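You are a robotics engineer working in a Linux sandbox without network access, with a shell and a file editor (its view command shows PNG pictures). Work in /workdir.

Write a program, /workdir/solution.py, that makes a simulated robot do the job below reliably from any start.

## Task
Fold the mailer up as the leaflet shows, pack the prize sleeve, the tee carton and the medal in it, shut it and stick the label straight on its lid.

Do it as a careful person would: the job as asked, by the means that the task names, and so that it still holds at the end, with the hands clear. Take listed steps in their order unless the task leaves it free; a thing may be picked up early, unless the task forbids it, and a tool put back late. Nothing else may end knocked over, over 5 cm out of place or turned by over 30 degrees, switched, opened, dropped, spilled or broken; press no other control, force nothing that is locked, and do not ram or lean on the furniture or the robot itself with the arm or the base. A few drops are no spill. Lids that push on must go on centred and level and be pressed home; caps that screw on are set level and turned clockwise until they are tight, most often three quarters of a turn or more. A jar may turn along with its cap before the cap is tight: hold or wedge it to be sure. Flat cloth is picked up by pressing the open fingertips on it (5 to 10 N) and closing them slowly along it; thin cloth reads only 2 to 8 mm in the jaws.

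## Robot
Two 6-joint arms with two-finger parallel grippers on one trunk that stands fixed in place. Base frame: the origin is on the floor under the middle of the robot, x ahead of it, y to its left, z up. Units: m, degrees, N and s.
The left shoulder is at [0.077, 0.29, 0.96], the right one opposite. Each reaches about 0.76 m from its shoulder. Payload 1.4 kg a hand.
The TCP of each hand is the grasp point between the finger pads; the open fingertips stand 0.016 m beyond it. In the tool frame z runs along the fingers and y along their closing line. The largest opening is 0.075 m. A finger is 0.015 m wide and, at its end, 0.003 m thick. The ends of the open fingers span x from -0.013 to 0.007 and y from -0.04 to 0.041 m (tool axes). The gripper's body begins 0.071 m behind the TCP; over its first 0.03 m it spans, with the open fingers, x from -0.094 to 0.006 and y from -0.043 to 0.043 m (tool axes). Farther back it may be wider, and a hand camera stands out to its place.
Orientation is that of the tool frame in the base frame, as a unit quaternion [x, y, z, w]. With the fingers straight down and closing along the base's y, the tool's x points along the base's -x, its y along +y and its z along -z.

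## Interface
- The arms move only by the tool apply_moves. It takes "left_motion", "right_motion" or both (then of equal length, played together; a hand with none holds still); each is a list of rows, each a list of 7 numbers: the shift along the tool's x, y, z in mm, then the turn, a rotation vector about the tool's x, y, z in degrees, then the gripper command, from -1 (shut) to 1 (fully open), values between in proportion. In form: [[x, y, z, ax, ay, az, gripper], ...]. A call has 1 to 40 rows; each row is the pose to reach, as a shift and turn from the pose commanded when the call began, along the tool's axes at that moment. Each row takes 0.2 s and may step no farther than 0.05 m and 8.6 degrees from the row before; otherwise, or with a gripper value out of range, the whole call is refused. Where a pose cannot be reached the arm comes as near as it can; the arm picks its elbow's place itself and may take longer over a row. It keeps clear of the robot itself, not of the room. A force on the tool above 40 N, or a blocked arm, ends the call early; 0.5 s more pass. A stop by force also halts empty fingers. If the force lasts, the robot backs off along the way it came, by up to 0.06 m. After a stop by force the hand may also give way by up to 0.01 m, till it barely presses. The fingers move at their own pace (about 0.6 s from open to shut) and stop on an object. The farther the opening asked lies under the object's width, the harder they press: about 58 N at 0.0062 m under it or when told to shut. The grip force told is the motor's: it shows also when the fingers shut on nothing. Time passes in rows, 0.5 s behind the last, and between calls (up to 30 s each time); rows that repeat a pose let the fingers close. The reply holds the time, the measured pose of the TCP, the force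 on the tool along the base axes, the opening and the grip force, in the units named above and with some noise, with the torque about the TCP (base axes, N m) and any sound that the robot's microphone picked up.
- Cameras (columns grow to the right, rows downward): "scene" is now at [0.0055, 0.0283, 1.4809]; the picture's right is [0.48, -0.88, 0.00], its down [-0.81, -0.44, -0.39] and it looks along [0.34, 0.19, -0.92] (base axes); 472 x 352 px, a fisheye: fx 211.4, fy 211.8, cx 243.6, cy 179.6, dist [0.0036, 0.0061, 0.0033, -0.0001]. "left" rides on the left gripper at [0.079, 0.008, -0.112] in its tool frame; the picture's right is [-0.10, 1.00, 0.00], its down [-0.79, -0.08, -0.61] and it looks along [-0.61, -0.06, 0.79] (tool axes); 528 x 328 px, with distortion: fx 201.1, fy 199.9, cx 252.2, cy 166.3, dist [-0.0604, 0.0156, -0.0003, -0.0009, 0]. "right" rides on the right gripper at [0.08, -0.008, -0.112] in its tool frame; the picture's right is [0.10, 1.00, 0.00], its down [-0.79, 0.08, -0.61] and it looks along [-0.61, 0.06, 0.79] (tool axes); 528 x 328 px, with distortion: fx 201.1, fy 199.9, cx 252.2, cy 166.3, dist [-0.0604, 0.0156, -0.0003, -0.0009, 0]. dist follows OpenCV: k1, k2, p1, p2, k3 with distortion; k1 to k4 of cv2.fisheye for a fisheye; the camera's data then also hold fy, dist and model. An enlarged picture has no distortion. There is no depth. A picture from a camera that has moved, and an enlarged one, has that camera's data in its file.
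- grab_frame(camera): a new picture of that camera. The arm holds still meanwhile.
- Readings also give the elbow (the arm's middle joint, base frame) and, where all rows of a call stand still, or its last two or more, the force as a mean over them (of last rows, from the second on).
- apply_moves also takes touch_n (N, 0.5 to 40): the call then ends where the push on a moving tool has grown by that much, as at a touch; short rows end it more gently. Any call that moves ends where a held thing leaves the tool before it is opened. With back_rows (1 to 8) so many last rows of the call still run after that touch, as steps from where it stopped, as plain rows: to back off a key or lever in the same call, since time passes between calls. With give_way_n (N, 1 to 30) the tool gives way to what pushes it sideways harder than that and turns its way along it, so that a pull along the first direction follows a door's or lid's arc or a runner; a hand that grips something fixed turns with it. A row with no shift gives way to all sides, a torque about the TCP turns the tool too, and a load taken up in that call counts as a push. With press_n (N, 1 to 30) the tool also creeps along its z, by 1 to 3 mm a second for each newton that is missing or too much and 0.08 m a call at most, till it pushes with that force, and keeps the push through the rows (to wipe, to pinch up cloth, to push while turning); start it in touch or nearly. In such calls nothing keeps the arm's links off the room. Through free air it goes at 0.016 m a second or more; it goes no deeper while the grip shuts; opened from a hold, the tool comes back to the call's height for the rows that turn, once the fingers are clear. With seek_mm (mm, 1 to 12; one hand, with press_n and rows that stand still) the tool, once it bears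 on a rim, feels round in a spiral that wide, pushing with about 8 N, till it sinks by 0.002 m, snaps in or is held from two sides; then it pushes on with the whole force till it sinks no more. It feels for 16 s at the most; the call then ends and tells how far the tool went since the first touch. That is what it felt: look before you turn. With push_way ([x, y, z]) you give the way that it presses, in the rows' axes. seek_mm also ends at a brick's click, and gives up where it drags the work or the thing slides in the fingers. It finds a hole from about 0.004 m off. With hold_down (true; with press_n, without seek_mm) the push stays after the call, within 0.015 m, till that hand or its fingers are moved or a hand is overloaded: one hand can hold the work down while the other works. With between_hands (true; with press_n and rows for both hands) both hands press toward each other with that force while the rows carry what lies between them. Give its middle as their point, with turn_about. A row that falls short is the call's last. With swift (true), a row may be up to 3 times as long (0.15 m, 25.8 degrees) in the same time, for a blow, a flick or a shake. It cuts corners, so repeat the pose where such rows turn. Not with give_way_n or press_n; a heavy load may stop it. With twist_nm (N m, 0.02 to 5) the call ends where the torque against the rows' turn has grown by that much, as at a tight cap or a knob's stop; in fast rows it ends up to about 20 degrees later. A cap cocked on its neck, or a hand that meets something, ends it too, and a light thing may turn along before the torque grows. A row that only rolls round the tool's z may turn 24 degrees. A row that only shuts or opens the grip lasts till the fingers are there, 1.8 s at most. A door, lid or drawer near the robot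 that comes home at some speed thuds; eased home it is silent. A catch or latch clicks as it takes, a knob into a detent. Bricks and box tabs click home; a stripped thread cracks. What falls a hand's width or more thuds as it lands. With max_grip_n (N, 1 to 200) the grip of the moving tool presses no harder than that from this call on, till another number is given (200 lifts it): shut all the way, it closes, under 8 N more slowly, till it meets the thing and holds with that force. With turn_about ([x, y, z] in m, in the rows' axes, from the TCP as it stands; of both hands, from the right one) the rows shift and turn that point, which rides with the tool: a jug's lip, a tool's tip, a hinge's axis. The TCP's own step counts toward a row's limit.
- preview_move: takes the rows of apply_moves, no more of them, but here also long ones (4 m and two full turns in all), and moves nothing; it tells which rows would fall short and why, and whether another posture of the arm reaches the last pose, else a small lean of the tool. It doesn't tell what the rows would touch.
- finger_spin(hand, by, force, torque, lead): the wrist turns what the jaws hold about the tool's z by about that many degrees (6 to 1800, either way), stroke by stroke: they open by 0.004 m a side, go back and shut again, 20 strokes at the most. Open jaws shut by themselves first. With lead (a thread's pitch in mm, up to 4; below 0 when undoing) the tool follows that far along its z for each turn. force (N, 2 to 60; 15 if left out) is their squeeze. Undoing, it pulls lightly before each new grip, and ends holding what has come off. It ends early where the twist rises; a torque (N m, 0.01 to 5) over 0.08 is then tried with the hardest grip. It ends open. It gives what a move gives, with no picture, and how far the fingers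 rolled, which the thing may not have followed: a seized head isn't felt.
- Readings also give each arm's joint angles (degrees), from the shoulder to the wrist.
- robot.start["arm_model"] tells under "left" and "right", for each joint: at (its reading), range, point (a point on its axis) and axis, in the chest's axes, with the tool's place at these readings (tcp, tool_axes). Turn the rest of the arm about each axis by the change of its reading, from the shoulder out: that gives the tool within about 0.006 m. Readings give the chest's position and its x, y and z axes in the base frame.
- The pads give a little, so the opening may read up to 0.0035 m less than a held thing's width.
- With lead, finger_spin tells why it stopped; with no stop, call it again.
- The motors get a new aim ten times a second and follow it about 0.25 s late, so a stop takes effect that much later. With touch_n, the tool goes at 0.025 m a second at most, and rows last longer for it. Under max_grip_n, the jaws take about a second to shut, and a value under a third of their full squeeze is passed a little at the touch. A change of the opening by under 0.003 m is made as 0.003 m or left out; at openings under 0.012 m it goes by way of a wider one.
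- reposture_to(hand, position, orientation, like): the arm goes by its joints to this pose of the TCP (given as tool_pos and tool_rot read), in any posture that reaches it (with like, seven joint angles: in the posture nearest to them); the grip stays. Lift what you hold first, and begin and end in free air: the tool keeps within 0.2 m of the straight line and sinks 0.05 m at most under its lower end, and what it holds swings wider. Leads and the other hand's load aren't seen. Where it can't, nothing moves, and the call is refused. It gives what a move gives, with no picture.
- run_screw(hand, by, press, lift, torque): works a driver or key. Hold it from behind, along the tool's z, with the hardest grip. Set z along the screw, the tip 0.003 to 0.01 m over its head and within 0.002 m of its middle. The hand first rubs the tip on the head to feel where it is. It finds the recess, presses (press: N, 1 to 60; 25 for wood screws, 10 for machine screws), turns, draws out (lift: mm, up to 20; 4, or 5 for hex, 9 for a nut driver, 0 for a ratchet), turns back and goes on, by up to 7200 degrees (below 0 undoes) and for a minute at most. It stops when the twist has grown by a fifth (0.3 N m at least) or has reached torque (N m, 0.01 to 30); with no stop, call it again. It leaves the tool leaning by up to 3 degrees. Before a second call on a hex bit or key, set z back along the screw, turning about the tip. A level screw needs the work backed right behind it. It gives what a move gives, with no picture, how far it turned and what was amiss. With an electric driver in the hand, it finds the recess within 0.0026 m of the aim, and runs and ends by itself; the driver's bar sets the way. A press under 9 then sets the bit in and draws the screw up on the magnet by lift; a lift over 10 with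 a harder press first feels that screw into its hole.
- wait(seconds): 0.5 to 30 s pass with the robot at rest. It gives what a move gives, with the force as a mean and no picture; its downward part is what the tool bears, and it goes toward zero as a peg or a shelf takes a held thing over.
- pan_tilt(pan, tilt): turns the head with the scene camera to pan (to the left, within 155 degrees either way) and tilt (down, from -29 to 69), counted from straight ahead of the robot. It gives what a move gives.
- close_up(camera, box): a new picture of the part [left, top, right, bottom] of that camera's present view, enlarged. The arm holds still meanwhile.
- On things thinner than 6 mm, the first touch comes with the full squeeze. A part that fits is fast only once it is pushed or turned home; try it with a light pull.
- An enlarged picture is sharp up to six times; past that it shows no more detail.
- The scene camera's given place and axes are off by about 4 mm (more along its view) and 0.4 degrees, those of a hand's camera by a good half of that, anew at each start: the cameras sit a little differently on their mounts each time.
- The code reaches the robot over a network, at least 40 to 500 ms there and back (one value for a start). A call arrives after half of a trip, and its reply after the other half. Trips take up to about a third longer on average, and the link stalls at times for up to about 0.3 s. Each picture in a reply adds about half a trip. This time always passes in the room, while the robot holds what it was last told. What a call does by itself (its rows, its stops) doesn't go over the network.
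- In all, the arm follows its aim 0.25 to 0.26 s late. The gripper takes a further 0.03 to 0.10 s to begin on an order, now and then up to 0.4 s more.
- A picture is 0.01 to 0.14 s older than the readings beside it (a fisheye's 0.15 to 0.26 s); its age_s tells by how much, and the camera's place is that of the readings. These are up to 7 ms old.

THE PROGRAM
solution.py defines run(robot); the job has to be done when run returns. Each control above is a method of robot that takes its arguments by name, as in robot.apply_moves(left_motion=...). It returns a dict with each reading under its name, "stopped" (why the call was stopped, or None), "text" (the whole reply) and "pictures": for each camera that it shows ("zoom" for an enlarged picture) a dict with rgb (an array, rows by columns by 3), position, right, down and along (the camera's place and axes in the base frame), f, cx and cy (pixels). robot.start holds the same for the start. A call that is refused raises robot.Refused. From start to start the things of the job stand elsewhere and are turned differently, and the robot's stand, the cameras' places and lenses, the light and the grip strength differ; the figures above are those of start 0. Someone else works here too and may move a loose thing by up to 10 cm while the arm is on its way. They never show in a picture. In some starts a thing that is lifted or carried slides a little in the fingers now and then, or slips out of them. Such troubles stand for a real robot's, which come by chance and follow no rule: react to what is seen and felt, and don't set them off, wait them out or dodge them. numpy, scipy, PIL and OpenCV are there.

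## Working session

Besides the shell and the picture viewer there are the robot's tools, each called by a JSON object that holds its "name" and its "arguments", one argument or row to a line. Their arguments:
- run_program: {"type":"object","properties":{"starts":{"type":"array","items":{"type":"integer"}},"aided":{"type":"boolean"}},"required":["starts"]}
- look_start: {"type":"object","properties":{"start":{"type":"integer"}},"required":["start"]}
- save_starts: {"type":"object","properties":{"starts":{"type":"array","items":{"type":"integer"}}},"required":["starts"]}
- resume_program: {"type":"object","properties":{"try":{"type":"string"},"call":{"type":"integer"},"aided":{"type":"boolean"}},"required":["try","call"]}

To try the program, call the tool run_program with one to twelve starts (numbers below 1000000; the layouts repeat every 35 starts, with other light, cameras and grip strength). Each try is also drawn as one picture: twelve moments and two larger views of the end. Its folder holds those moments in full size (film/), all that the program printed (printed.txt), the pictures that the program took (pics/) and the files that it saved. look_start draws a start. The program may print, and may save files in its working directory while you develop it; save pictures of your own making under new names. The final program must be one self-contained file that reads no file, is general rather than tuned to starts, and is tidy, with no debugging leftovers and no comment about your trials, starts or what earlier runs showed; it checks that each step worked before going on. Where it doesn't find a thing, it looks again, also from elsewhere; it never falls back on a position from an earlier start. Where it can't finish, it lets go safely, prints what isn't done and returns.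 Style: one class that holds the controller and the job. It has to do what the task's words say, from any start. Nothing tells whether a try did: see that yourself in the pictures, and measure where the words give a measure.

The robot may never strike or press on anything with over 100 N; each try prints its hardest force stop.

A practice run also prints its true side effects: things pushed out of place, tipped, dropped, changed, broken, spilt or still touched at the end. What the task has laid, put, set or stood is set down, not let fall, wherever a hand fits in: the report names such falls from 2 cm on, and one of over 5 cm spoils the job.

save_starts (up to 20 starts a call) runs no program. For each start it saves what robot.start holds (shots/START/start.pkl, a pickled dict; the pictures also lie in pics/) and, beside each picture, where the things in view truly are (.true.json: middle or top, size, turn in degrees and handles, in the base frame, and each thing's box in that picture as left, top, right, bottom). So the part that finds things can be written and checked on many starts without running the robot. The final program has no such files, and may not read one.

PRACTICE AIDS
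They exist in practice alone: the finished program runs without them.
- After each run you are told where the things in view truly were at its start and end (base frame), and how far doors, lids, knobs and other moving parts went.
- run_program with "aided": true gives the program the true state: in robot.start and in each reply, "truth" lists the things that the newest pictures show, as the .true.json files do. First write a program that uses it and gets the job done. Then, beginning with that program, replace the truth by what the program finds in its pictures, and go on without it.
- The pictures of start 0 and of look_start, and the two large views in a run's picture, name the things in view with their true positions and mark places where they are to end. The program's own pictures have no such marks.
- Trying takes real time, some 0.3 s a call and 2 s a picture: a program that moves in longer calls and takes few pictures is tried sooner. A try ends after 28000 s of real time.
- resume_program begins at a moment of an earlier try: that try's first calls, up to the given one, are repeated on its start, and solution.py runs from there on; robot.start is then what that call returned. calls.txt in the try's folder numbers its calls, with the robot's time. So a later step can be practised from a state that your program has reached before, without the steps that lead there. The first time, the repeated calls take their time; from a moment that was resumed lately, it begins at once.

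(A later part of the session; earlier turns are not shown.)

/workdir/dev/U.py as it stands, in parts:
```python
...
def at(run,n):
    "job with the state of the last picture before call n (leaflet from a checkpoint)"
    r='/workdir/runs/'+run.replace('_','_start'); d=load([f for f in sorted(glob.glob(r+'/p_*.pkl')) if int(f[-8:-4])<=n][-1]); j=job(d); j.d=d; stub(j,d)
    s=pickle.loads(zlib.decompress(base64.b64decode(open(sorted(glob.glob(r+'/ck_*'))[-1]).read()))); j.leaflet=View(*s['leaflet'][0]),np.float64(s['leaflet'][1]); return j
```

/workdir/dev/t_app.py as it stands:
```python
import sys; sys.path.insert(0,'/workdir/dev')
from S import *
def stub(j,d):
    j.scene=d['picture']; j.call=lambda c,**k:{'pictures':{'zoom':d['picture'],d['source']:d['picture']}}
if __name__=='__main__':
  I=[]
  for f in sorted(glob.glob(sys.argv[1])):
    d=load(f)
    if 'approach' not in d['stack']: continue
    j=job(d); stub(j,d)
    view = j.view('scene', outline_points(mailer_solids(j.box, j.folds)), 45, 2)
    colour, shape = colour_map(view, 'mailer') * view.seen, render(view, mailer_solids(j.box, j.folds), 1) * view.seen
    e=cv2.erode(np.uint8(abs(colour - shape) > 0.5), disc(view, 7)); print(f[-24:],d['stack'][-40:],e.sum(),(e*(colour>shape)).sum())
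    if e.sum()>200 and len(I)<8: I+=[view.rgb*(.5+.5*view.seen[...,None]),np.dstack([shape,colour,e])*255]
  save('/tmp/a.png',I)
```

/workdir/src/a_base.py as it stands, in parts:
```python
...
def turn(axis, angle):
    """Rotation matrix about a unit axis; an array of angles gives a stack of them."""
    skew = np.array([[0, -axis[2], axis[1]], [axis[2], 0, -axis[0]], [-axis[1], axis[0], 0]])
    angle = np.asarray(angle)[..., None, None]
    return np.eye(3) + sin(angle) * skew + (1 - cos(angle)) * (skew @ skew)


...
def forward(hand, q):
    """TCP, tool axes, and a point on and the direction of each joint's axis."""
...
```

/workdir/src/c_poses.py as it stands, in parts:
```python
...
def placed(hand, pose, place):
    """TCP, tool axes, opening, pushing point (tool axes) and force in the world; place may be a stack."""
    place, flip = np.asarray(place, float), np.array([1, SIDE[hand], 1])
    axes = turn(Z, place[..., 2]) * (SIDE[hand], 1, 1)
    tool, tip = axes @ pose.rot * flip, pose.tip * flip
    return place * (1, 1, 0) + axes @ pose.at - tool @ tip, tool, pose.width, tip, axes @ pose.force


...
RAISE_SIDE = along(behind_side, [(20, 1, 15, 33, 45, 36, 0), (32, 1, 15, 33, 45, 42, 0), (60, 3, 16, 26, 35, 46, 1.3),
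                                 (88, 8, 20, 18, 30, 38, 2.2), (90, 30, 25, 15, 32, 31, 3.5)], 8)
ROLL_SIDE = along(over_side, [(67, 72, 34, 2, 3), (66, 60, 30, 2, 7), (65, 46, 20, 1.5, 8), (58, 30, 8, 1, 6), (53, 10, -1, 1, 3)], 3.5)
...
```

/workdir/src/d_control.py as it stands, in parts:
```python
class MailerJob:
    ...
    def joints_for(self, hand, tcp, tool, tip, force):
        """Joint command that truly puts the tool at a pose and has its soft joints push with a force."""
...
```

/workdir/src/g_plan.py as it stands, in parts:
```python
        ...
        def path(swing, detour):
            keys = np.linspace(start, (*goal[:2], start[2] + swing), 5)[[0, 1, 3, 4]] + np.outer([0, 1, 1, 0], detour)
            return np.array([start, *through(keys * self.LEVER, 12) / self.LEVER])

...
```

```bash
cd /workdir; cat src/i_steps.py
```

```text
    # ------------------------------------------------------------ folding

    def angles(self, hand, panel):
        return [self.folds[crease(name, hand)] for name in chain(panel)]

    def expect(self, hand, panel, angles):
        self.folds.update(zip([crease(name, hand) for name in chain(panel)], angles))

    def pinch(self, hand, rim):
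        """Press one finger on a flat panel, catch its rim with the other, and tilt the hand to bend the rim up."""
        level = pinching(rim)
        middle = level._replace(at=level.at + 37.5 * outward(rim) - Z, tip=TIP)
        self.approach(hand, shifted(level, 70 * Z))
        self.move(hand, shifted(level, 10 * Z), shifted(level, 5 * Z), middle, shifted(middle, force=down(3)),
                  shifted(middle, force=down(rim.press)), hold=1, max_grip_n=FIRM)
        self.move(hand, shifted(middle, force=down(rim.press), width=67), hold=1)
        self.move(hand, shifted(middle, force=down(rim.press), width=0), max_grip_n=rim.squeeze)
        first = self.width(hand)
        pivot = self.where(hand, finger(rim.pinch.side, first)) * (1, 1, 0)
        for tilt in (4, 15, 30):
            self.move(hand, pinching(rim, tilt, self.width(hand), rim.press)._replace(at=pivot, width=0), swing=2.5)
            if self.width(hand) < first - 8 - 0.3 * tilt:
                break
        self.move(hand, *(pinching(rim, tilt, 75, push)._replace(at=pivot) for push in (12, 12, 0)),
                  pinching(rim, tilt / 2)._replace(at=pivot + 70 * Z))
        self.park(hand)

    def lift(self, hand, rim):
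        """Get a panel that lies flat, or nearly, into the jaws; gives its fold angles there."""
        panel = rim.grip.panel
        for count in range(7):
            rot, shift = folded(panel, self.angles(hand, panel))
            height = (rot @ ((*rim.pinch.point, 0) - 5 * outward(rim)) + shift)[2] - CARD / 2
            if sum(self.angles(hand, panel)) > 30:
                self.take(hand, astride(rim.grip, self.angles(hand, panel)), 30)
                return self.angles(hand, panel)
            if height > max(10 - count, 6):
                path = scooping(rim)
                self.approach(hand, path[0])
                self.move(hand, *path[1:], step=9, hold=1)
                self.clamp(hand, astride(rim.grip, rim.angles))
                return rim.angles
            self.pinch(hand, rim)
            self.watch({crease(panel, hand): (0, 32)})
        raise RuntimeError(f'the {crease(panel, hand)} panel would not lift')

    def bend(self, hand, grip, keys, push, dwell=0):
        self.move(hand, *bending(grip, keys, push), hold=2)
        self.check_grip(hand)
        if dwell:
            self.wait(dwell)

    def fold_front(self, hand='left'):
        self.hold_flat(OTHER[hand], 'front')
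        start = self.lift(hand, FRONT_RIM)
        self.release(OTHER[hand], 0, 0, 70)
        self.bend(hand, FRONT_RIM.grip, [np.ravel(start), [150]], 6, 20)
        self.bend(hand, FRONT_RIM.grip, [150, 86], 2)
        for side in HANDS:
            self.expect(side, 'front ear', (86, -12))  # the side panels bend the ears back on the way
        self.carry(hand, [astride(FRONT_RIM.grip, 86)], 'ear')
        self.release(hand, 30)

    def fold_handle(self, hand='left'):
        """Bend up one back ear, as a handle for the back wall."""
        self.hold_flat(OTHER[hand], 'ear')
        start = np.ravel(self.lift(hand, EAR_RIM))[-1]
        self.bend(hand, EAR_RIM.grip, [start, 112], 3, 6)
        self.bend(hand, EAR_RIM.grip, [112, 65], 1)
        self.expect(hand, 'back ear', (0, 65))
        self.release(hand)
        self.release(OTHER[hand], 0, 0, 70)

    def fold_back(self, hand='left'):
        self.stage('ear' if self.folds['back'] < 40 else 'back')
        start = self.angles(hand, 'back ear')
        self.take(hand, astride(HANDLE, start), 30)
        if start[0] < 40:
            self.bend(hand, HANDLE, [start, (35, 65)], 4)
            self.expect(hand, 'back ear', (35, 65))
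            self.carry(hand, bending(HANDLE, [(35, 65), BACK_WALL_KEYS[0]], 1), 'back')
        self.bend(hand, HANDLE, BACK_WALL_KEYS if start[0] < 40 else [start] + BACK_WALL_KEYS[2:], 6, 20)
        self.bend(hand, HANDLE, [BACK_WALL_KEYS[-1], (83, 0)], 2)
        self.expect(hand, 'back ear', (77, 15))
        self.release(hand)

    def fold_ears(self, hand):
        self.hold_flat(OTHER[hand], f'{hand} ears')
        for grip, wall, most in ((BACK_EAR, 76, 138), (FRONT_EAR, 86, 145)):
            start = np.maximum(self.angles(hand, grip.panel), (wall - 3, 2))
            if start[1] < 70:
                self.take(hand, astride(grip, start))
                self.bend(hand, grip, [start, (wall, 60), (wall, most)], 1, 6)
                self.bend(hand, grip, [(wall, most), (wall, 88)], 0)
                self.folds[crease(grip.panel, hand)] = 82
                self.draw_off(hand, 20, 40, 70)
        self.park(hand)
        self.release(OTHER[hand], 0, 0, 70)

    def fold_side(self, hand):
        """Bend a side up, roll its inner panel over the ears into the box, and press its tab into the floor's slot."""
        holder, station = OTHER[hand], f'{hand} side'
        self.clear_way(station)
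        self.take(holder, HOLD_FRONT, 40)
        self.carry(holder, [HOLD_FRONT], station)
        self.move(holder, shifted(HOLD_FRONT, force=down(12)), hold=1)
        self.folds['front'] = 88
        self.watch()
        if self.folds[f'{hand} outer'] < 25:
            self.bend(hand, SIDE_RIM.grip, [self.lift(hand, SIDE_RIM)] + SIDE_KEYS[1:], 1.5)
            self.expect(hand, 'inner', (34, 2, 15))
            self.release(hand, 40, 55, 20)
        if self.folds['back'] < 86.5 and self.folds[f'{holder} outer'] < 45:
            self.release(holder, 30)
            self.watch()
            start = self.angles(holder, 'back ear')
            self.take(holder, astride(HOLD_BACK, start), 30)
            self.bend(holder, HOLD_BACK, [start, (90, start[1])], 6)
            self.folds['back'] = 90
        self.watch()
        self.approach(hand, shifted(RAISE_SIDE[0], (45, 0, 60)))
        self.move(hand, shifted(RAISE_SIDE[0], (35, 0, 10)), *RAISE_SIDE, step=20, hold=1)
        self.expect(hand, 'inner', (90, 90, 90))
        self.move(hand, *ROLL_SIDE, step=10, swing=3, hold=2)
        self.move(hand, *PULL_SIDE, hold=2, max_grip_n=45)
        wall = Pose((80, -4, 9), straddling(-1), 0)
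        self.clamp(hand, wall, 9, 20)
        self.release(holder, 26, 25, 60)
        self.move(hand, *LATCH_SIDE, hold=3)
        self.move(hand, LATCH_SIDE[-1]._replace(width=30, tip=finger(1, 22), force=down(0)), shifted(wall, 5 * Z, width=60),
                  shifted(wall, (0, -6, 76), width=60), max_grip_n=FIRM)
        self.park(hand)

    # ------------------------------------------------------------ packing and shutting

    def seated(self, name):
        seat = np.r_[to_world(self.box, SEATS[name])[:2], self.box[2]]
        return not missing(self.view('scene', [seat * (1, 1, 0)], 110), name, seat, SEATS[name][2])

    def pack(self, name):
        self.watch()
        if not self.seated(name):
            self.stage('packing')
            _, hand, lean, frame = self.prize_grip(name, self.find(name), [30], {**self.things, 'open box': self.box})
            path = packing(name, hand)
            self.travel(hand, path[0], load=self.pick(name, hand, lean, frame))
            self.check_grip(hand, SIZES[name][0] - 1)
            self.move(hand, *path[1:-2], step=35, hold=1)
            with suppress(RuntimeError):
                self.watch()
            self.set_down(name, hand, path[-2:], self.box, 7)
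            if not self.seated(name):
                raise RuntimeError(f'the {name} is not in its place')
        self.packed.append(name)

    def fold_wing(self, hand):
        self.stage('packing')
        self.take(OTHER[hand], HOLD_SIDE, 26, 30, 30, thickness=9, newtons=20)
        self.move(OTHER[hand], shifted(HOLD_SIDE, force=down(6)))
        self.approach(hand, shifted(PUSH_WING[0], (60, -30, 30)))
        self.move(hand, shifted(PUSH_WING[0], (45, 0, 15)), *PUSH_WING, hold=1)
        self.move(hand, *SQUEEZE_WING, hold=3, max_grip_n=15)
        self.wait(8)
        self.folds[f'{hand} wing'] = 82
        self.move(hand, *LEAVE_WING, max_grip_n=FIRM)
        self.park(hand)
        self.release(OTHER[hand], 22, 20, 60)

    def fold_flap(self, hand='right'):
        self.stage('packing')
        start = self.angles(hand, 'flap')
        self.take(hand, astride(FLAP_END, start), 44, 65, 0)
        self.bend(hand, FLAP_END, [start, (88, -7, 95)], 3, 5)
        self.bend(hand, FLAP_END, [(88, -7, 95), (88, 0, 55)], 1)
        self.expect(hand, 'flap', (89, 0, 50))
        self.release(hand, 24, 75, 0)

    def shut_lid(self, hand='right'):
        """Tuck the flap in behind the front wall and press the lid home."""
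        if self.folds['lid'] < 62:
            path = tucking(self.folds['lid'], self.folds['flap'])
            self.approach(hand, shifted(path[0], (70, -10, 35)))
            self.move(hand, shifted(path[0], (30, 5, 28)), shifted(path[0], (0, 4, 10)), path[0], step=12, hold=1, max_grip_n=20)
            self.move(hand, *path, hold=2)
            spot = self.where(hand, finger(-1, 32, 7))
            self.move(hand, *along(partial(on_lid, spot), [(42, 32, 5), (10, 40, 4), (0, 64, 4)], 6), hold=2)
        else:
            rot, shift = folded('lid', self.angles(hand, 'lid'))
            spot = rot @ (18, 180, -CARD / 2) + shift
            self.approach(hand, on_lid(spot + 50 * Z, 0, 64, 0))
        self.expect(hand, 'flap', (90, 90, 90))
        for rise in (2, 5, 8, 11, 14):  # the flap springs forward off the prizes, and then the lid can sink
            self.move(hand, on_lid(spot + rise * Z, 0, 64, 1), hold=3)
            self.move(hand, on_lid((*spot[:2], max(spot[2] - 14, 57)), 0, 64, 3), step=5, hold=2)
            if self.where(hand, finger(-1, 64, 7))[2] < max(spot[2] - 7, 70):
                self.move(hand, on_lid((18, spot[1] - 6, 57), -3, 64, 12), step=5, hold=3)
                self.wait(5)
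                break
        self.release(hand, 64, 20, 70)

    def label_seat(self):
        return np.r_[to_world(self.box, LABEL_SEAT)[:2], self.box[2]]

    def label_grip(self, label):
        """The hand and its family of poses that best take the label from its block to the lid."""
        ways = []
        for hand, tilt, across in product(HANDS, (60, 50, 40), (0, 15, -15, 30, -30)):
            poses = [on_label(tilt, across), on_label(tilt, across, -70, 20), on_label(tilt, across, -15, 60)]
            ease = self.ease(hand, poses, label, {'shut box': self.box})[0], self.ease(hand, poses, self.label_seat(), self.things)[0]
            ways.append((min(*ease, 7) + tilt / 10 - abs(across - 5) / 10, hand, partial(on_label, tilt, across)))
        return max(ways, key=lambda way: way[0])[1:]

    def lay_label(self):
        """Peel the label off its block by its free end and lay it on the lid, where the other hand pins it."""
        self.watch()
        if self.measure('label', self.label_seat(), base=LABEL_SEAT[2]) is not None:
            return
        label = self.find_block()
        hand, pose = self.label_grip(label)
        self.travel(hand, shifted(pose(-75, 20), width=30), label)
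        self.move(hand, shifted(pose(-55, 3), width=30), shifted(pose(-18, 3), width=30), place=label, step=12, hold=2)
        self.move(hand, pose(), place=label, hold=4, max_grip_n=FIRM)
        self.move(hand, pose(-21, 20), pose(-15, 40), pose(-15, 70), place=label, step=6, hold=1)
        self.travel(hand, pose(-23, 60), self.label_seat())
        held = self.measure('label', self.label_seat(), base=pose(-23, 60).at[2], slope=93 - pose.args[0])
        if held is None and self.measure('label', label) is not None:
            raise RuntimeError('the label stayed on its block')
        askew = 0 if held is None else wrap(held[2] - self.box[2], 90)
        with suppress(RuntimeError):
            self.watch()
        seat = self.label_seat() - (askew - np.clip(askew, -1, 1)) * Z
        self.move(hand, pose(-16, 50), pose(-16, 27), pose(-21, 13), pose(-23, 2), place=seat, step=5, hold=2)
        presser = shifted(HOLD_LABEL, (SIDE[OTHER[hand]] * LABEL_SEAT[0] + 8) * X)
        self.travel(OTHER[hand], shifted(presser, (45, 0, 45)))
        self.move(OTHER[hand], shifted(presser, 12 * Z), presser, shifted(presser, force=down(7)), step=10, hold=2)
        opened = [shifted(pose(y, z), width=16, tip=finger(1, 16)) for y, z in ((-23, 2), (-23, 2), (-23, 2), (-50, 5), (-85, 20))]
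        self.move(hand, *opened, place=seat, step=6)
        self.park(hand)
        self.release(OTHER[hand], 0, 0, 70)

    def press_label(self, hand='right'):
        """Dab the label down all over; wiping would drag the box along."""
        self.watch({'lid': (40, 100)})
        label = self.measure('label', self.label_seat(), base=LABEL_SEAT[2])
        if label is None or self.folds['lid'] < 80:
            raise RuntimeError('the label is not on the shut lid')
        spots = [Pose((x, y, LABEL_SEAT[2] - 1), facing(-90, 4), 0) for y in range(28, -29, -14) for x in (-20, 0, 20)]
        self.travel(hand, shifted(spots[0], 40 * Z), label)
        self.check_place()
        dabs = [shifted(spot, up * Z, force=down(push)) for spot in spots for up, push in ((7, 0), (3, 0), (0, 5), (0, 5), (0, 5), (7, 0))]
        self.move(hand, *dabs, place=label, step=25)
        self.release(hand, 0, 0, 70)
        if abs(wrap(label[2] - self.box[2], 180)) > 6:
            raise RuntimeError('the label sits askew')

    # ------------------------------------------------------------ the job

    def survey(self):
        self.call('pan_tilt', pan=0, tilt=60)
        self.park(*sorted(HANDS, key=lambda hand: SIDE[hand] * self.read(hand)[0][1]))
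        self.leaflet = None
        self.find_table()
        self.watch()
        view = self.view('scene', outline_points(mailer_solids(self.box, {})), 35)
        self.scene_error += self.camera_error(view, view.eye, [4, 4, 6, 0.4, 0.4, 0.4])[0]
        for name in PRIZES:
            self.find(name)
        self.find_block()
        self.plan()

    def fold(self, action, goals, doubts):
        """Do a folding action unless the goals' folds have their least angles, and look at what came of it."""
        def short():
            return [name for name, least in goals.items() if self.folds[name] < least]

        if short():
            try:
                action()
            finally:
                self.let_go()
                self.watch(doubts)
        if short():
            raise RuntimeError(f'the {" and ".join(short())} fold did not stay')

    def steps(self):
        def fold(action, least, *names, doubts=None):
            return partial(self.fold, action, dict.fromkeys(names, least), {**dict.fromkeys(names, (-15, 105)), **(doubts or {})})

        steps = {'finding the things': self.survey}
        steps.update({f'calibrating the {hand} arm': partial(self.calibrate, hand) for hand in HANDS})
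        steps['folding the front wall'] = fold(self.fold_front, 72, 'front')
        steps['bending a back ear'] = fold(self.fold_handle, 45, 'left back ear')
        steps['folding the back wall'] = fold(self.fold_back, 68, 'back', doubts={'left back ear': (-20, 80)})
        for hand in HANDS:
            steps[f'folding the {hand} ears'] = fold(partial(self.fold_ears, hand), 66, f'{hand} back ear', f'{hand} front ear',
                                                     doubts={f'{hand} wing': (-10, 70)})
        for hand in HANDS:
            steps[f'folding the {hand} side wall'] = fold(partial(self.fold_side, hand), 72, *(f'{hand} {name}' for name in chain('inner')))
        steps.update({f'packing the {name}': partial(self.pack, name) for name in PRIZES})
        steps.update({f'folding the {hand} wing': fold(partial(self.fold_wing, hand), 72, f'{hand} wing') for hand in HANDS})
        steps['folding the flap'] = fold(self.fold_flap, 38, 'flap')
        steps['shutting the lid'] = fold(self.shut_lid, 80, 'lid', doubts={'flap': (30, 120)})
        steps['laying the label on'] = self.lay_label
        steps['pressing the label down'] = self.press_label
        return steps

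    def attempt(self, step):
        """Do a step, again if it goes wrong; gives what went wrong at last, or None."""
        for _ in range(4):
            try:
                self.let_go()
                return step()
            except (RuntimeError, self.robot.Refused) as error:
                trouble = error
        self.let_go()
        return trouble

    def run(self):
        steps = self.steps()
        for index, name in enumerate(steps):
            trouble = self.attempt(steps[name])
            if trouble:
                print(f'Gave up {name}: {trouble}. Not done: {", ".join(list(steps)[index:])}.')
                return
        print('The mailer is folded, packed, shut and labelled.')


def run(robot):
    MailerJob(robot).run()
```

```bash
cd /workdir; cat dev/lg; cat dev/mk; cat dev/U.py; W=230 dev/lg 074_start12 255 345
```

```text
#!/bin/bash
# lg RUN from [to]
awk -v a=$2 -v b=${3:-9999} '{n=substr($1,2)+0} n>=a&&n<=b' /workdir/runs/$1/log.txt | sed -E 's/>check_grip//; s/fold_//; s/ tilt 0//; s/stage>clear_way>//; s/hand out of reach, approached as far as the arm can: row [0-9]+ //; s/\[([0-9]+) [0-9]+s\]/\1/; s/ +/ /g; s/ \/ None.*//' | cut -c1-${W:-210}
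#!/usr/bin/env python3
# usage: mk [stop=N] [tries=N] [from=RUN:CALL] [x=file]
import sys,glob
a=dict(x.split('=') for x in sys.argv[1:])
s=''.join(open(f).read() for f in sorted(glob.glob('/workdir/src/[a-w]_*.py')))+open('/workdir/src/z_dev.py').read()
if 'x' in a: s+=open('/workdir/src/'+a['x']).read()
s+='def run(robot):\n    j = Dev(robot)\n'
if 'from' in a:
    r,c=a['from'].split(':'); f=glob.glob(f'/workdir/runs/{r}/ck_{int(c):04d}.b64')[0]; s+=f'    j.restore({open(f).read()!r})\n'
s+=f"    j.STOP, j.TRIES = {a.get('stop',99)}, {a.get('tries',99)}\n    j.run()\n"
open('/workdir/solution.py','w').write(s); compile(s,'s','exec')
import sys; sys.path.insert(0,'/workdir/dev')
from t_app import *
import zlib,base64
def at(run,n):
    "job with the state of the last picture before call n (leaflet from a checkpoint)"
    r='/workdir/runs/'+run.replace('_','_start'); d=load([f for f in sorted(glob.glob(r+'/p_*.pkl')) if int(f[-8:-4])<=n][-1]); j=job(d); j.d=d; stub(j,d)
    s=pickle.loads(zlib.decompress(base64.b64decode(open(sorted(glob.glob(r+'/ck_*'))[-1]).read()))); j.leaflet=View(*s['leaflet'][0]),np.float64(s['leaflet'][1]); return j
258 grip side>take>clamp right 2.5
259 grip side>carry right 2.5
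261 watch [390.2 38.8 -84. ] m0.93 err [-3.8 3.8 -0. ] F=87 B=75 Lfe=87 Rfe=86 Lbe=82 Rbe=81 Lw=-5
272 watch [390. 39.3 -83.9] m0.93 err [-4. 4.3 0.1] F=87 B=75 Li=7 Lfe=88 Rfe=86 Lbe=82 Rbe=81 Lw=-6
276 grip side>lift>clamp left 2.2
277 grip side>bend left 2.2
282 watch [390.3 39.7 -84.4] m0.96 err [-2.7 3.7 -0.4] F=87 B=76 Lo=29 Li=15 Lfe=88 Rfe=86 Lbe=83(81) Rbe=81 Lw=-4
286 grip side>take>clamp right 1.9
287 grip side>bend right 1.9
288 watch [390.6 39.9 -84.8] m0.90 err [-3.4 3.9 -0.8] F=87 B=90 Lo=27 Li=12 Lfe=87 Rfe=86 Lbe=81 Rbe=81 Lw=-5
294 grip side>clamp left 7.3
297 ! side>move stopped in row 9 (left hand): the held thing left the tool; the commanded pose is now the measured one
303 watch [399.3 -45.9 -75.6] m0.72 err [-2.7 4.1 -0.6] F=86 B=81 Lo=24 Lt=85(57) Li=-14(13) Lfe=86 Rfe=87 Lbe=81 Rbe=81 Lw=-7
303 FAILED folding the left side wall : the left outer and left inner fold did not stay
303 == STEP 8 folding the left side wall
309 watch [398.7 -45.9 -75.6] m0.93 err [-3.3 4.1 -0.6] F=86 B=79 Lo=25 Lt=84(57) Li=-14(13) Lfe=86 Rfe=86 Lbe=82 Rbe=81 Lw=-4
309 FAILED folding the left side wall : the mailer was moved
309 == STEP 8 folding the left side wall
314 grip side>take>clamp right 2.5
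315 grip side>carry right 2.5
317 watch [389.2 38.7 -84.2] m0.88 err [-3.8 4.7 -0.2] F=87 B=77 Lo=24 Lt=85 Li=-12 Lfe=88(85) Rfe=86 Lbe=82 Rbe=81 Lw=-5
321 grip side>lift>take>clamp left 2.1
322 grip side>bend left 1.9
327 watch [389.1 40.5 -84.1] m0.86 err [-2.9 4.5 -0.1] F=87 B=77 Lo=32(26) Lt=13(40) Li=25(9) Lfe=87 Rfe=86 Lbe=83 Rbe=81 Lw=-4
331 grip side>take>clamp right 1.9
332 grip side>bend right 1.9
333 watch [389.9 41.6 -84.4] m0.90 err [-3.1 3.6 -0.4] F=88 B=89 Lo=29 Lt=18 Li=29 Lfe=86 Rfe=86 Lbe=82 Rbe=81 Lw=-5
337 ! side>move stopped in row 21 (left hand): the force on the tool passed its limit at 42 N (the readings are from after the stop); the commanded pose is now the measured one
343 watch [389.3 40.2 -83.5] m0.81 err [-2.7 4.2 -0.5] F=87 B=83 T=7 Lo=47 Lt=82(57) Li=-13(13) Lfe=87 Rfe=87 Lbe=83 Rbe=82 Lw=-6
343 FAILED folding the left side wall : a move was cut short (stopped in row 21 (left hand): the force on the tool passed its limit at 42 N (the readings are from after the stop); the comman
343 == STEP 8 folding the left side wall
```

```bash
cd /workdir; for r in 12 5 17 7 19 0 3; do echo "== $r"; grep -n "fold_side>move\|fold_side>clamp" runs/074_start$r/moves.txt | cut -d: -f2- | sed -E 's/fold_side>//; s/ +/ /g' | head -16 | awk '{print}' | cut -c1-130; done
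```

```text
== 12
260 move r tip [ 46.6 -52. 35.7] lag [-1.4 -2.6 -1.5] w 2.5 F [ 2. -1. 13.]
291 move l tip [ 89.4 -14.3 59.1] lag [-10.4 5.2 -8.4] w 30.4 F [-1. 3. 2.]
292 move l tip [59.9 26.6 57.1] lag [29.6 -7.2 45.7] w 34.3 F [-7. 6. 26.]
293 move l tip [51.7 30.6 58. ] lag [ 34.9 -24.9 47.8] w 9.9 F [-7. 1. 23.]
294 clamp>move l tip [51.9 31.1 58.5] lag [ 35.2 -23.7 48.1] w 7.3 F [-7. 3. 20.]
297 move l tip [52.1 54.8 66.1] lag [ 58.1 -27.1 51.7] w 0.0 F [0. 0. 0.]
298 move l tip [ 91.6 -17.9 3.4] lag [-13.6 4.5 -8.6] w 0.0 F [-0. 0. 7.] r tip [ 473.2 -209. 221.1] lag [ 0. -0.2 1.1] w 74.5 F [
299 move l tip [ 83.4 -16.6 79.9] lag [-6.3 2.8 -4.7] w 60.4 F [ 0. -0. 0.]
316 move r tip [ 46.4 -53.1 35.3] lag [-2.5 -2.5 -1.9] w 2.5 F [-1. -1. 11.]
336 move l tip [ 89.3 -14.3 65.3] lag [-10.2 5.3 -2.2] w 30.0 F [-2. 5. 10.]
337 move l tip [ 55. -12.3 61.6] lag [ -6.7 -14.5 51.4] w 32.3 F [-0. -1. 5.]
350 move r tip [ 44.4 -53.8 35.3] lag [-3.3 -0.7 -2. ] w 2.5 F [ 0. 1. 14.]
363 move l tip [83.1 -5.9 71. ] lag [-1.9 0.1 3. ] w 30.1 F [-0. 2. 4.]
364 move l tip [55.6 10.9 56.1] lag [ 14.9 -12.5 45.1] w 32.7 F [-12. 2. 27.]
365 move l tip [65.8 22.2 59.5] lag [ 25.7 -12.4 49.5] w 10.3 F [-10. 1. 25.]
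366 clamp>move l tip [66.6 27.4 59.6] lag [ 30.5 -10.1 49.4] w 0.0 F [-8. 3. 22.]
== 5
276 move r tip [ 47. -50.3 34.7] lag [ 0.3 -2.8 -2.5] w 2.5 F [ 0. -2. 12.]
307 move l tip [ 89.3 -14.8 59.4] lag [-10.8 5.2 -8.1] w 29.7 F [-0. 1. 1.]
308 move l tip [60.1 37.9 56.2] lag [40.5 -5.8 44.6] w 34.0 F [-7. 11. 24.]
309 move l tip [52.6 42.1 57.9] lag [ 45.8 -23.2 47.3] w 10.0 F [-5. 2. 19.]
310 clamp>move l tip [53. 42.4 58.9] lag [ 46. -21.8 48.2] w 7.5 F [-5. 2. 18.]
313 move l tip [51.5 62.9 66.8] lag [ 66. -26.9 52.3] w 1.0 F [ 0. -0. 2.]
314 move l tip [ 91.3 -19.5 3. ] lag [-15.1 4.2 -8.9] w 0.0 F [ 1. -1. 8.] r tip [ 493.4 -211.7 221.4] lag [ 0.3 -0. 1.4] w 75.0 F
315 move l tip [ 83. -18.2 80.9] lag [-7.7 2.3 -3.8] w 60.0 F [ 1. -0. -0.]
330 move r tip [ 47.1 -50.8 36.4] lag [-0.2 -3. -0.9] w 2.5 F [ 0. 1. 12.]
343 move l tip [ 83.5 -15.8 68. ] lag [-11.1 -0.3 0.4] w 31.2 F [-1. 3. 8.]
344 move l tip [59.3 -9.6 65.4] lag [-4.4 -7.8 55. ] w 29.5 F [-0. 0. 6.]
== 17
268 move r tip [ 47.6 -50.1 36.2] lag [ 0.1 -3.4 -1. ] w 2.6 F [ 0. 0. 13.]
299 move l tip [ 87.1 -13.3 59.5] lag [-8.9 3.9 -8. ] w 29.8 F [-1. 1. 2.]
300 move l tip [69.1 53.8 58. ] lag [55.1 -0.7 45.9] w 33.9 F [-1. 10. 15.]
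301 move l tip [62.4 54.9 59.2] lag [ 56.1 -17.7 48.3] w 10.2 F [ 1. 4. 11.]
302 clamp>move l tip [61.5 62.7 67.3] lag [ 63.4 -17.6 55.9] w 0.0 F [ 0. -0. 2.]
303 clamp>move l tip [61.8 54.2 61.6] lag [ 55.3 -17.1 50.6] w 0.0 F [2. 2. 9.] r tip [102.9 22.6 34.7] lag [ 2.7 -16.2 1.3] w 2.6
315 move r tip [ 47.1 -54. 36.1] lag [-3.6 -2.9 -1.1] w 2.6 F [-1. 0. 12.]
328 move l tip [ 81.7 -13.2 70.9] lag [-8.6 -1.3 3.1] w 29.8 F [-0. 3. 7.]
329 move l tip [ 57.5 -11.6 54.8] lag [ -7.4 -12.2 44.4] w 33.3 F [-11. 3. 30.]
330 move l tip [61.3 1. 20.7] lag [ 5.2 -18.5 11.6] w 10.2 F [ 1. -3. 1.]
331 clamp>move l tip [65.7 -3.2 18.1] lag [ 1.1 -13.4 9. ] w 0.0 F [-1. -0. 0.]
343 move r tip [ 44.5 -55. 35.4] lag [-4.3 -0.4 -1.8] w 2.6 F [-1. 1. 11.]
356 move l tip [ 87.3 -14.5 66.4] lag [-10. 3.9 -1.1] w 30.1 F [-1. 4. 5.]
357 move l tip [70.6 -3.9 56.8] lag [-0.2 0.6 46.4] w 32.6 F [-12. 8. 31.]
358 move l tip [64.6 5.4 58.1] lag [ 9.1 -15.3 48.7] w 9.9 F [-11. 2. 28.]
359 clamp>move l tip [61.9 11.6 63.9] lag [ 15. -16.6 54.1] w 0.0 F [-1. 1. 2.]
== 7
258 move r tip [ 46.8 -52.1 34.2] lag [-1.5 -2.8 -3.1] w 2.6 F [ 2. 1. 11.]
289 move l tip [ 84.2 -10. 66.7] lag [-5.8 0.7 -1.1] w 30.2 F [-2. 4. 5.]
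290 move l tip [66.3 -8.1 9.4] lag [-3.6 -3.9 -0.8] w 33.3 F [-1. -0. 2.]
291 move l tip [75.8 -8.1 8.7] lag [-3.4 -5.3 -0.1] w 10.3 F [ 0. -0. 0.]
292 move l tip [77.6 -7.3 7.9] lag [-2.8 -3.4 -0.9] w 10.3 F [ 0. -2. -1.] r tip [86.1 21.4 32.9] lag [-0.6 -0.2 -0.4] w 2.0 F [0.
293 clamp>move l tip [77.5 -7.4 8.6] lag [-2.9 -2.6 -0.3] w 8.8 F [-2. 1. -2.]
296 move l tip [61.1 -3.9 15.7] lag [ 2.8 -22.9 4. ] w 11.7 F [-1. 3. 10.]
297 move l tip [ 81.1 -10.9 85. ] lag [-1. 0.9 -0. ] w 59.8 F [ 0. 1. -2.]
306 move l tip [ 47.3 -52.3 35.1] lag [-2.3 2.8 -2.1] w 2.6 F [ 0. 0. 12.]
329 move r tip [82.6 -8.3 67.1] lag [-4.1 -0.1 -0.7] w 30.0 F [-1. -3. 3.]
330 move r tip [ 67.5 -17.2 6.6] lag [-12.8 0.9 -3.5] w 35.1 F [-1. -1. 1.]
331 move r tip [ 76.6 -12.4 6.9] lag [-8.4 3.3 -1.8] w 10.2 F [-1. -0. 0.]
332 move l tip [ 51.1 -51.4 34.4] lag [-3. 5.1 -2.7] w 2.5 F [ 1. 0. 12.] r tip [ 77.2 -11.9 6.9] lag [-7.8 2.7 -1.8] w 10.2 F [-0
333 clamp>move r tip [ 77.1 -11.4 7.3] lag [-7.3 1.8 -1.5] w 8.8 F [-2. 0. 1.]
336 move r tip [71. -6.4 17.4] lag [-3.2 13.3 5.7] w 12.4 F [-0. -3. 11.]
337 move r tip [ 80.4 -10. 83.7] lag [ 0.1 -0.3 -1.2] w 60.4 F [ 0. 1. -1.]
== 19
263 move r tip [ 47.4 -51.2 33.6] lag [-0.5 -3.3 -3.6] w 2.6 F [ 0. 2. 12.]
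290 move r tip [ 51.1 -50.7 32.6] lag [ 0.2 -6.8 -4.5] w 2.6 F [ 0. 2. 12.]
310 move l tip [82.8 -6.9 66.6] lag [-2.7 -0.4 -1.3] w 30.4 F [-0. 2. 5.]
311 move l tip [64.1 -7.6 7.9] lag [-2.8 -5.8 -2.3] w 34.1 F [-1. 1. 1.]
312 move l tip [75.3 -3.6 7.4] lag [ 1. -5.3 -1.5] w 9.4 F [-1. -1. -1.]
313 move l tip [76.5 -4. 7.6] lag [ 0.5 -4.1 -1.3] w 9.4 F [ 2. -1. -1.] r tip [86.2 19.6 31.2] lag [ 0.6 -2.5 -2.2] w 2.1 F [2. 0
314 clamp>move l tip [76. -4.1 7.7] lag [ 0.3 -3.6 -1.3] w 8.6 F [1. 0. 0.]
317 move l tip [63.5 -0.4 14.7] lag [ 6. -20.2 2.9] w 12.5 F [-2. 3. 11.]
318 move l tip [81. -9.9 85.5] lag [0. 1. 0.5] w 60.3 F [ 0. -0. -1.]
327 move l tip [ 47.5 -48.3 36.4] lag [ 1.5 3.5 -0.8] w 2.6 F [ 0. -1. 15.]
350 move r tip [82.3 -5.3 68.9] lag [-1.3 0.5 1.1] w 30.2 F [ 1. -2. 4.]
351 move r tip [ 67.6 -15.7 6.7] lag [-11.2 0.9 -3.2] w 34.3 F [-2. -1. 3.]
352 move r tip [ 79.1 -12.1 7.5] lag [-7.8 1. -1.2] w 9.9 F [-0. -1. -0.]
353 move l tip [ 48.7 -49.8 36.2] lag [ 1.8 4.3 -1.1] w 2.6 F [ 0. -1. 13.] r tip [ 79.7 -11.3 7.2] lag [-7. 0.4 -1.6] w 9.6 F [-1
354 clamp>move r tip [ 79.4 -10.9 7.6] lag [-6.5 -0.3 -1.2] w 8.8 F [-2. -0. 1.]
357 move r tip [69. -4.6 17.6] lag [-1.8 15.2 6. ] w 12.2 F [-2. -3. 11.]
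== 0
311 move r tip [ 49.6 -51.8 33. ] lag [-1. -5.5 -4.2] w 2.4 F [ 0. -0. 11.]
342 move l tip [81.4 -5.5 67. ] lag [-1.3 -1.6 -0.9] w 31.4 F [-0. 2. 5.]
343 move l tip [66.2 -9.1 6.3] lag [-4.5 -4. -3.8] w 34.0 F [-1. 0. 2.]
344 move l tip [76.4 -7.3 6. ] lag [-2.7 -4.6 -2.8] w 9.6 F [-0. 1. -0.]
345 move l tip [78.1 -6.8 6.2] lag [-2.4 -2.9 -2.6] w 9.6 F [ 1. -2. -0.] r tip [85.1 20.8 33.9] lag [ 0.3 -1.8 0.5] w 2.0 F [-1. 
346 clamp>move l tip [78.1 -6.5 6.5] lag [-2.2 -1.9 -2.4] w 8.6 F [ 1. 1. -1.]
349 move l tip [64.2 -3.8 14.1] lag [ 2.3 -19.8 2.3] w 12.0 F [-1. 3. 10.]
350 move l tip [ 80.2 -11.2 85. ] lag [-1.3 0.1 0. ] w 60.2 F [-0. 1. -1.]
359 move l tip [ 45.9 -51. 35.3] lag [-1. 1.6 -1.9] w 2.6 F [ 1. -1. 12.]
393 move r tip [84.5 -5.8 68.7] lag [-1.5 -1.7 0.9] w 30.0 F [ 1. -3. 3.]
394 move r tip [ 69.7 -19.2 19.2] lag [-14. -5.2 8.9] w 29.2 F [ 2. 1. -0.]
406 move l tip [ 49.3 -52.3 34.9] lag [-2.6 4.7 -2.3] w 2.4 F [-2. 2. 11.]
411 move r tip [ 85.8 -10. 67.9] lag [-5.4 -3.3 0.2] w 30.2 F [-1. -2. 5.]
412 move r tip [75.9 -6.8 58. ] lag [-2.3 -5.8 47.5] w 32.8 F [-10. -7. 28.]
413 move r tip [69.5 1.2 59.5] lag [ 3.1 11.6 50.2] w 10.4 F [-8. -3. 24.]
414 clamp>move r tip [68.2 5.4 59.8] lag [ 7.1 12.3 50.3] w 0.0 F [-9. -4. 20.]
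== 3
268 move r tip [ 47. -54.6 32. ] lag [-3.8 -3.2 -5.2] w 2.6 F [ 1. 1. 11.]
287 move r tip [ 48.1 -49.7 34. ] lag [ 1. -3.8 -3.2] w 2.6 F [ 1. 2. 15.]
319 move l tip [81.9 -9.1 64.5] lag [-4.7 -1.6 -3.3] w 31.3 F [-2. 3. 3.]
320 move l tip [ 66.2 -18.1 5.7] lag [-12.8 -4.9 -4.2] w 32.8 F [-2. 0. 2.]
321 move l tip [ 75.6 -14.5 6.5] lag [-9.4 -6.1 -2.2] w 9.3 F [ 0. -0. -0.]
322 move l tip [ 78.6 -11.4 6.4] lag [-6.8 -2.9 -2.4] w 9.3 F [ 0. -1. -1.] r tip [82.7 21.6 33.7] lag [ 1.7 -0.6 0.2] w 2.0 F [0.
323 clamp>move l tip [ 79.1 -10.6 7.2] lag [-6.1 -1.3 -1.6] w 8.7 F [-1. 0. 0.]
326 move l tip [66.6 -7.8 12. ] lag [ -1.3 -17.9 0.3] w 13.3 F [-2. 3. 11.]
327 move l tip [ 82.5 -10. 84. ] lag [-0.2 2.4 -1. ] w 60.0 F [ 1. -1. -2.]
336 move l tip [ 44.3 -52.3 36.1] lag [-2. 0. -1.2] w 2.6 F [ 1. -1. 12.]
370 move r tip [82.9 -6.8 67.2] lag [-2.7 -0.2 -0.6] w 30.7 F [-0. -4. 4.]
371 move r tip [ 68.6 -17.1 6.7] lag [-12.5 -0.1 -3.2] w 33.3 F [-1. -1. 1.]
372 move r tip [ 72.1 -14.5 7.5] lag [-10.8 7.8 -1.2] w 21.5 F [-0. -1. -1.]
384 move l tip [ 45.6 -56.2 33.4] lag [-5.7 0.9 -3.9] w 2.6 F [ 2. -2. 10.]
389 move r tip [83.8 -7. 69.7] lag [-2.8 -1.1 1.8] w 29.9 F [-0. -2. 4.]
390 move r tip [56.4 -6. 58. ] lag [-3.7 12.7 47.5] w 32.5 F [-8. -4. 23.]
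```

```bash
cd /workdir; ls runs/074_start12 | grep -v "^p_\|^ck_"; ls runs/074_start12/ck_*|xargs -n1 basename | tr '\n' ' '; sed -n 250,256p runs/074_start12/calls.txt | cut -c1-150; cat > /tmp/a.py <<'E'
import sys; sys.path.insert(0,'/workdir/dev')
from U import *
j=at('074_12',289)
for p in RAISE_SIDE[3:]+ROLL_SIDE[::2]:
    a=placed('left',p,j.box)
    q0=j.joints_for('left',a[0],a[1],a[3],a[4]*0); q1=j.joints_for('left',a[0],a[1],a[3],a[4])
    f0=forward('left',q0); f1=forward('left',q1)
    d=(f1[0]+f1[1]@a[3])-(f0[0]+f0[1]@a[3])
    print(np.array(p.at).round(1),np.round(p.force,1),round(p.width),'tcp',(f1[0]-f0[0]).round(1),'tip local',((d@turn(Z,j.box[2]))*(-1,1,1)).round(1))
E
python3 /tmp/a.py; for r in 12:288 5:304 17:296 7:286 19:307 0:339 3:316; do W=150 dev/lg 074_start${r%:*} ${r#*:} ${r#*:}; done
```

```text
calls.txt
film.png
log.txt
moves.txt
printed.txt
solution.py
ck_0004.b64 ck_0017.b64 ck_0037.b64 ck_0057.b64 ck_0138.b64 ck_0176.b64 ck_0189.b64 ck_0221.b64 ck_0253.b64 ck_0303.b64 ck_0309.b64 ck_0343.b64 250 616.5 s apply_moves
251 618.8 s apply_moves
252 622.1 s apply_moves
253 622.2 s close_up
254 624.7 s grab_frame
255 629.7 s apply_moves
256 629.9 s close_up
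[154.6  -4.   64.7] [-0.3  0.   0.2] 43 tcp [ 0.2 -1.   0.9] tip local [-1.   0.   1.1]
[145.2  -4.   71.6] [-0.6  0.   0.3] 44 tcp [ 0.4 -2.1  1.8] tip local [-2.1 -0.   2.1]
[135.2  -4.   77.2] [-0.9  0.   0.3] 45 tcp [ 0.5 -3.3  2.5] tip local [-3.3 -0.1  2.9]
[124.8  -4.   81.4] [-1.3  0.   0.2] 46 tcp [ 0.5 -4.5  3.1] tip local [-4.6 -0.3  3.6]
[113.5  -4.   84.2] [-1.5  0.   0. ] 44 tcp [ 0.1 -5.1  3. ] tip local [-5.2 -0.8  3.6]
[102.4  -4.   85.4] [-1.7  0.  -0.2] 42 tcp [-0.5 -5.6  2.6] tip local [-5.6 -1.5  3.2]
[91.5 -4.  85.1] [-1.9  0.  -0.6] 40 tcp [-1.4 -5.7  1.8] tip local [-5.7 -2.4  2.3]
[81.2 -4.  83.5] [-2.  0. -1.] 38 tcp [-2.6 -5.4  0.6] tip local [-5.3 -3.5  1. ]
[76.9 -4.  81.6] [-2.1  0.  -1.5] 36 tcp [-4.6 -4.6 -1.3] tip local [-4.3 -5.5 -1.2]
[73.  -4.  79.1] [-2.2  0.  -2.2] 33 tcp [-7.1 -3.1 -4. ] tip local [-2.5 -7.8 -4.1]
[69.8 -4.  76.1] [-2.   0.  -2.9] 31 tcp [-9.9 -0.8 -7.2] tip local [  0.2 -10.4  -7.7]
[67 -4 72] [-2  0 -3] 24 tcp [-10.5  -0.3  -7.9] tip local [  0.7 -10.9  -8.4]
[66.5 -4.  66. ] [-2.  0. -5.] 24 tcp [-18.4   4.7 -15.6] tip local [  6.6 -18.5 -16.8]
[66. -4. 60.] [-2.  0. -7.] 24 tcp [-26.8   9.9 -22.5] tip local [ 12.8 -26.6 -24.3]
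[65.6 -4.  54.4] [-1.8  0.  -7.4] 24 tcp [-28.3  11.5 -23. ] tip local [ 14.7 -28.2 -24.8]
[65.2 -4.  48.8] [-1.6  0.  -7.8] 24 tcp [-29.7  13.  -23.3] tip local [ 16.4 -29.5 -25.1]
[63.6 -4.  42.8] [-1.4  0.  -7.6] 25 tcp [-28.1  12.6 -21.5] tip local [ 16.  -28.  -23.2]
[60.8 -4.  36.4] [-1.2  0.  -6.8] 27 tcp [-23.9  10.5 -18.1] tip local [ 13.3 -23.9 -19.5]
[58. -4. 30.] [-1.  0. -6.] 29 tcp [-19.7   8.3 -15. ] tip local [ 10.6 -19.9 -16.2]
[56.3 -4.  23.3] [-1.  0. -5.] 31 tcp [-15.1   5.  -11.7] tip local [  6.7 -15.5 -12.5]
[54.7 -4.  16.7] [-1.  0. -4.] 32 tcp [-10.8   1.9  -8.7] tip local [  3.1 -11.3  -9.1]
[53. -4. 10.] [-1.  0. -3.] 34 tcp [-6.9 -0.9 -5.9] tip local [-0.3 -7.5 -6. ]
288 watch [390.6 39.9 -84.8] m0.90 err [-3.4 3.9 -0.8] F=87 B=90 Lo=27 Li=12 Lfe=87 Rfe=86 Lbe=81 Rbe=81 Lw=-5
304 watch [392.8 60.1 -85. ] m0.94 err [0.8 1.1 0. ] F=88 B=90 Lo=30 Li=13 Lfe=88 Rfe=86 Lbe=84 Rbe=81
296 watch [406.4 1.3 -89.8] m0.91 err [5.4 7.3 0.2] F=89 B=89 L=-4(-1) Lo=31 Li=12 Lfe=87 Rfe=85 Lbe=83 Rbe=81
286 watch [390.4 62.5 -84.4] m0.94 err [-0.6 0.5 -0.4] F=88 B=89 Lo=31 Li=13 Lfe=88 Rfe=87 Lbe=84(81) Rbe=82
307 watch [391.3 59.7 -83.9] m0.93 err [-0.7 -3.3 0.1] F=87 B=90 Lo=27 Li=13 Lfe=88 Rfe=86 Lbe=83 Rbe=80
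339 watch [392.8 57.4 -85.2] m0.93 err [-2.2 -5.6 -0.2] F=89 B=90 Lo=29 Li=12 Lfe=87 Rfe=85 Lbe=82 Rbe=81
316 watch [396.7 115. -83.9] m0.95 err [-0.3 4. 0.1] F=88 B=89 Lo=33 Li=12 Lfe=88 Rfe=96(63) Lbe=83 Rbe=81
```

```bash
cd /workdir; W=200 dev/lg 074_start0 393 398;  W=200 dev/lg 074_start3 370 376; W=200 dev/lg 074_start19 276 284; for r in 0:393:396 3:371:374 19:276:281; do IFS=: read a b c <<< $r; awk -v b=$b -v c=$c '$1>=b&&$1<=c' runs/074_start$a/moves.txt | sed -E 's/fold_side>//; s/ +/ /g' | cut -c1-200; done; grep -h "passed its limit" runs/07[0-4]*/log.txt | sed -E 's/\(the readings.*//' | cut -c1-150
```

```text
394 ! side>move stopped in row 15 (left hand): the force on the tool passed its limit at 40 N (the readings are from after the stop); the commanded pose is now the measured one
372 ! side>move stopped in row 2 (left hand): the force on the tool passed its limit at 40 N (the readings are from after the stop); the commanded pose is now the measured one
278 ! side>lift>move stopped in row 13 (left hand): the force on the tool passed its limit at 40 N (the readings are from after the stop); the commanded pose is now the measured one
283 watch [389.7 62.9 -83.6] m0.92 err [-1.3 -4.1 0.4] F=87 B=76 Li=9 Lfe=86 Rfe=86 Lbe=82 Rbe=80
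283 FAILED folding the left side wall : a move was cut short (stopped in row 13 (left hand): the force on the tool passed its limit at 40 N (the readings are from after the stop); the comman
283 == STEP 8 folding the left side wall
393 move r tip [84.5 -5.8 68.7] lag [-1.5 -1.7 0.9] w 30.0 F [ 1. -3. 3.]
394 move r tip [ 69.7 -19.2 19.2] lag [-14. -5.2 8.9] w 29.2 F [ 2. 1. -0.]
395 let_go>release>draw_off r tip [ 77.5 -33.6 97.5] lag [-0.7 -0.9 0.2] w 49.2 F [-1. -3. -0.]
396 let_go>release>park>travel r tip [ 487. -226.2 223.1] lag [-0.5 -0.4 3.1] w 75.0 F [-0. -0. -1.]
371 move r tip [ 68.6 -17.1 6.7] lag [-12.5 -0.1 -3.2] w 33.3 F [-1. -1. 1.]
372 move r tip [ 72.1 -14.5 7.5] lag [-10.8 7.8 -1.2] w 21.5 F [-0. -1. -1.]
373 let_go>release>draw_off r tip [ 72.4 -27.3 84.9] lag [ 1.3 -0.6 -1.4] w 41.5 F [-0. -1. -1.]
374 let_go>release>park>travel r tip [ 546.1 -223.9 218.8] lag [-1.5 0.8 -1.2] w 75.1 F [1. 0. 0.]
276 lift>approach>travel l tip [206.9 -15.4 73.8] lag [-0.4 -0.1 -0.3] w 39.8 F [-0. 1. 1.]
278 lift>move l tip [185. -11.4 19.9] lag [ 1.4 16.4 0.8] w 39.8 F [ 0. -0. 0.]
279 let_go>release>draw_off l tip [208.3 -19.8 90.5] lag [ 0.6 -1.2 2.1] w 59.8 F [ 1. -0. 0.]
280 let_go>release>park>travel l tip [ 401.7 -115.8 219.2] lag [ 1.8 -1.7 -0.8] w 74.9 F [-2. -1. -1.]
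281 let_go>release>draw_off r tip [ 64.5 -50.4 110.7] lag [-1.1 -1.9 -2.8] w 22.6 F [ 1. 2. -1.]
[394 971s]   ! fold_side>move stopped in row 15 (left hand): the force on the tool passed its limit at 40 N 
[399 983s] FAILED folding the right side wall : a move was cut short (stopped in row 15 (left hand): the force on the tool passed its limit at 40 N 
[337 814s]   ! fold_side>move stopped in row 21 (left hand): the force on the tool passed its limit at 42 N 
[343 827s] FAILED folding the left side wall : a move was cut short (stopped in row 21 (left hand): the force on the tool passed its limit at 42 N 
[359 860s]   ! fold_side>clamp>move stopped in row 3 (left hand): the force on the tool passed its limit at 41 N 
[364 872s] FAILED folding the left side wall : a move was cut short (stopped in row 3 (left hand): the force on the tool passed its limit at 41 N 
[278 715s]   ! fold_side>lift>move stopped in row 13 (left hand): the force on the tool passed its limit at 40 N 
[283 726s] FAILED folding the left side wall : a move was cut short (stopped in row 13 (left hand): the force on the tool passed its limit at 40 N 
[372 932s]   ! fold_side>move stopped in row 2 (left hand): the force on the tool passed its limit at 40 N 
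[377 944s] FAILED folding the right side wall : a move was cut short (stopped in row 2 (left hand): the force on the tool passed its limit at 40 N 
[344 812s]   ! fold_side>move stopped in row 17 (left hand): the force on the tool passed its limit at 40 N 
[349 824s] FAILED folding the left side wall : a move was cut short (stopped in row 17 (left hand): the force on the tool passed its limit at 40 N 
```

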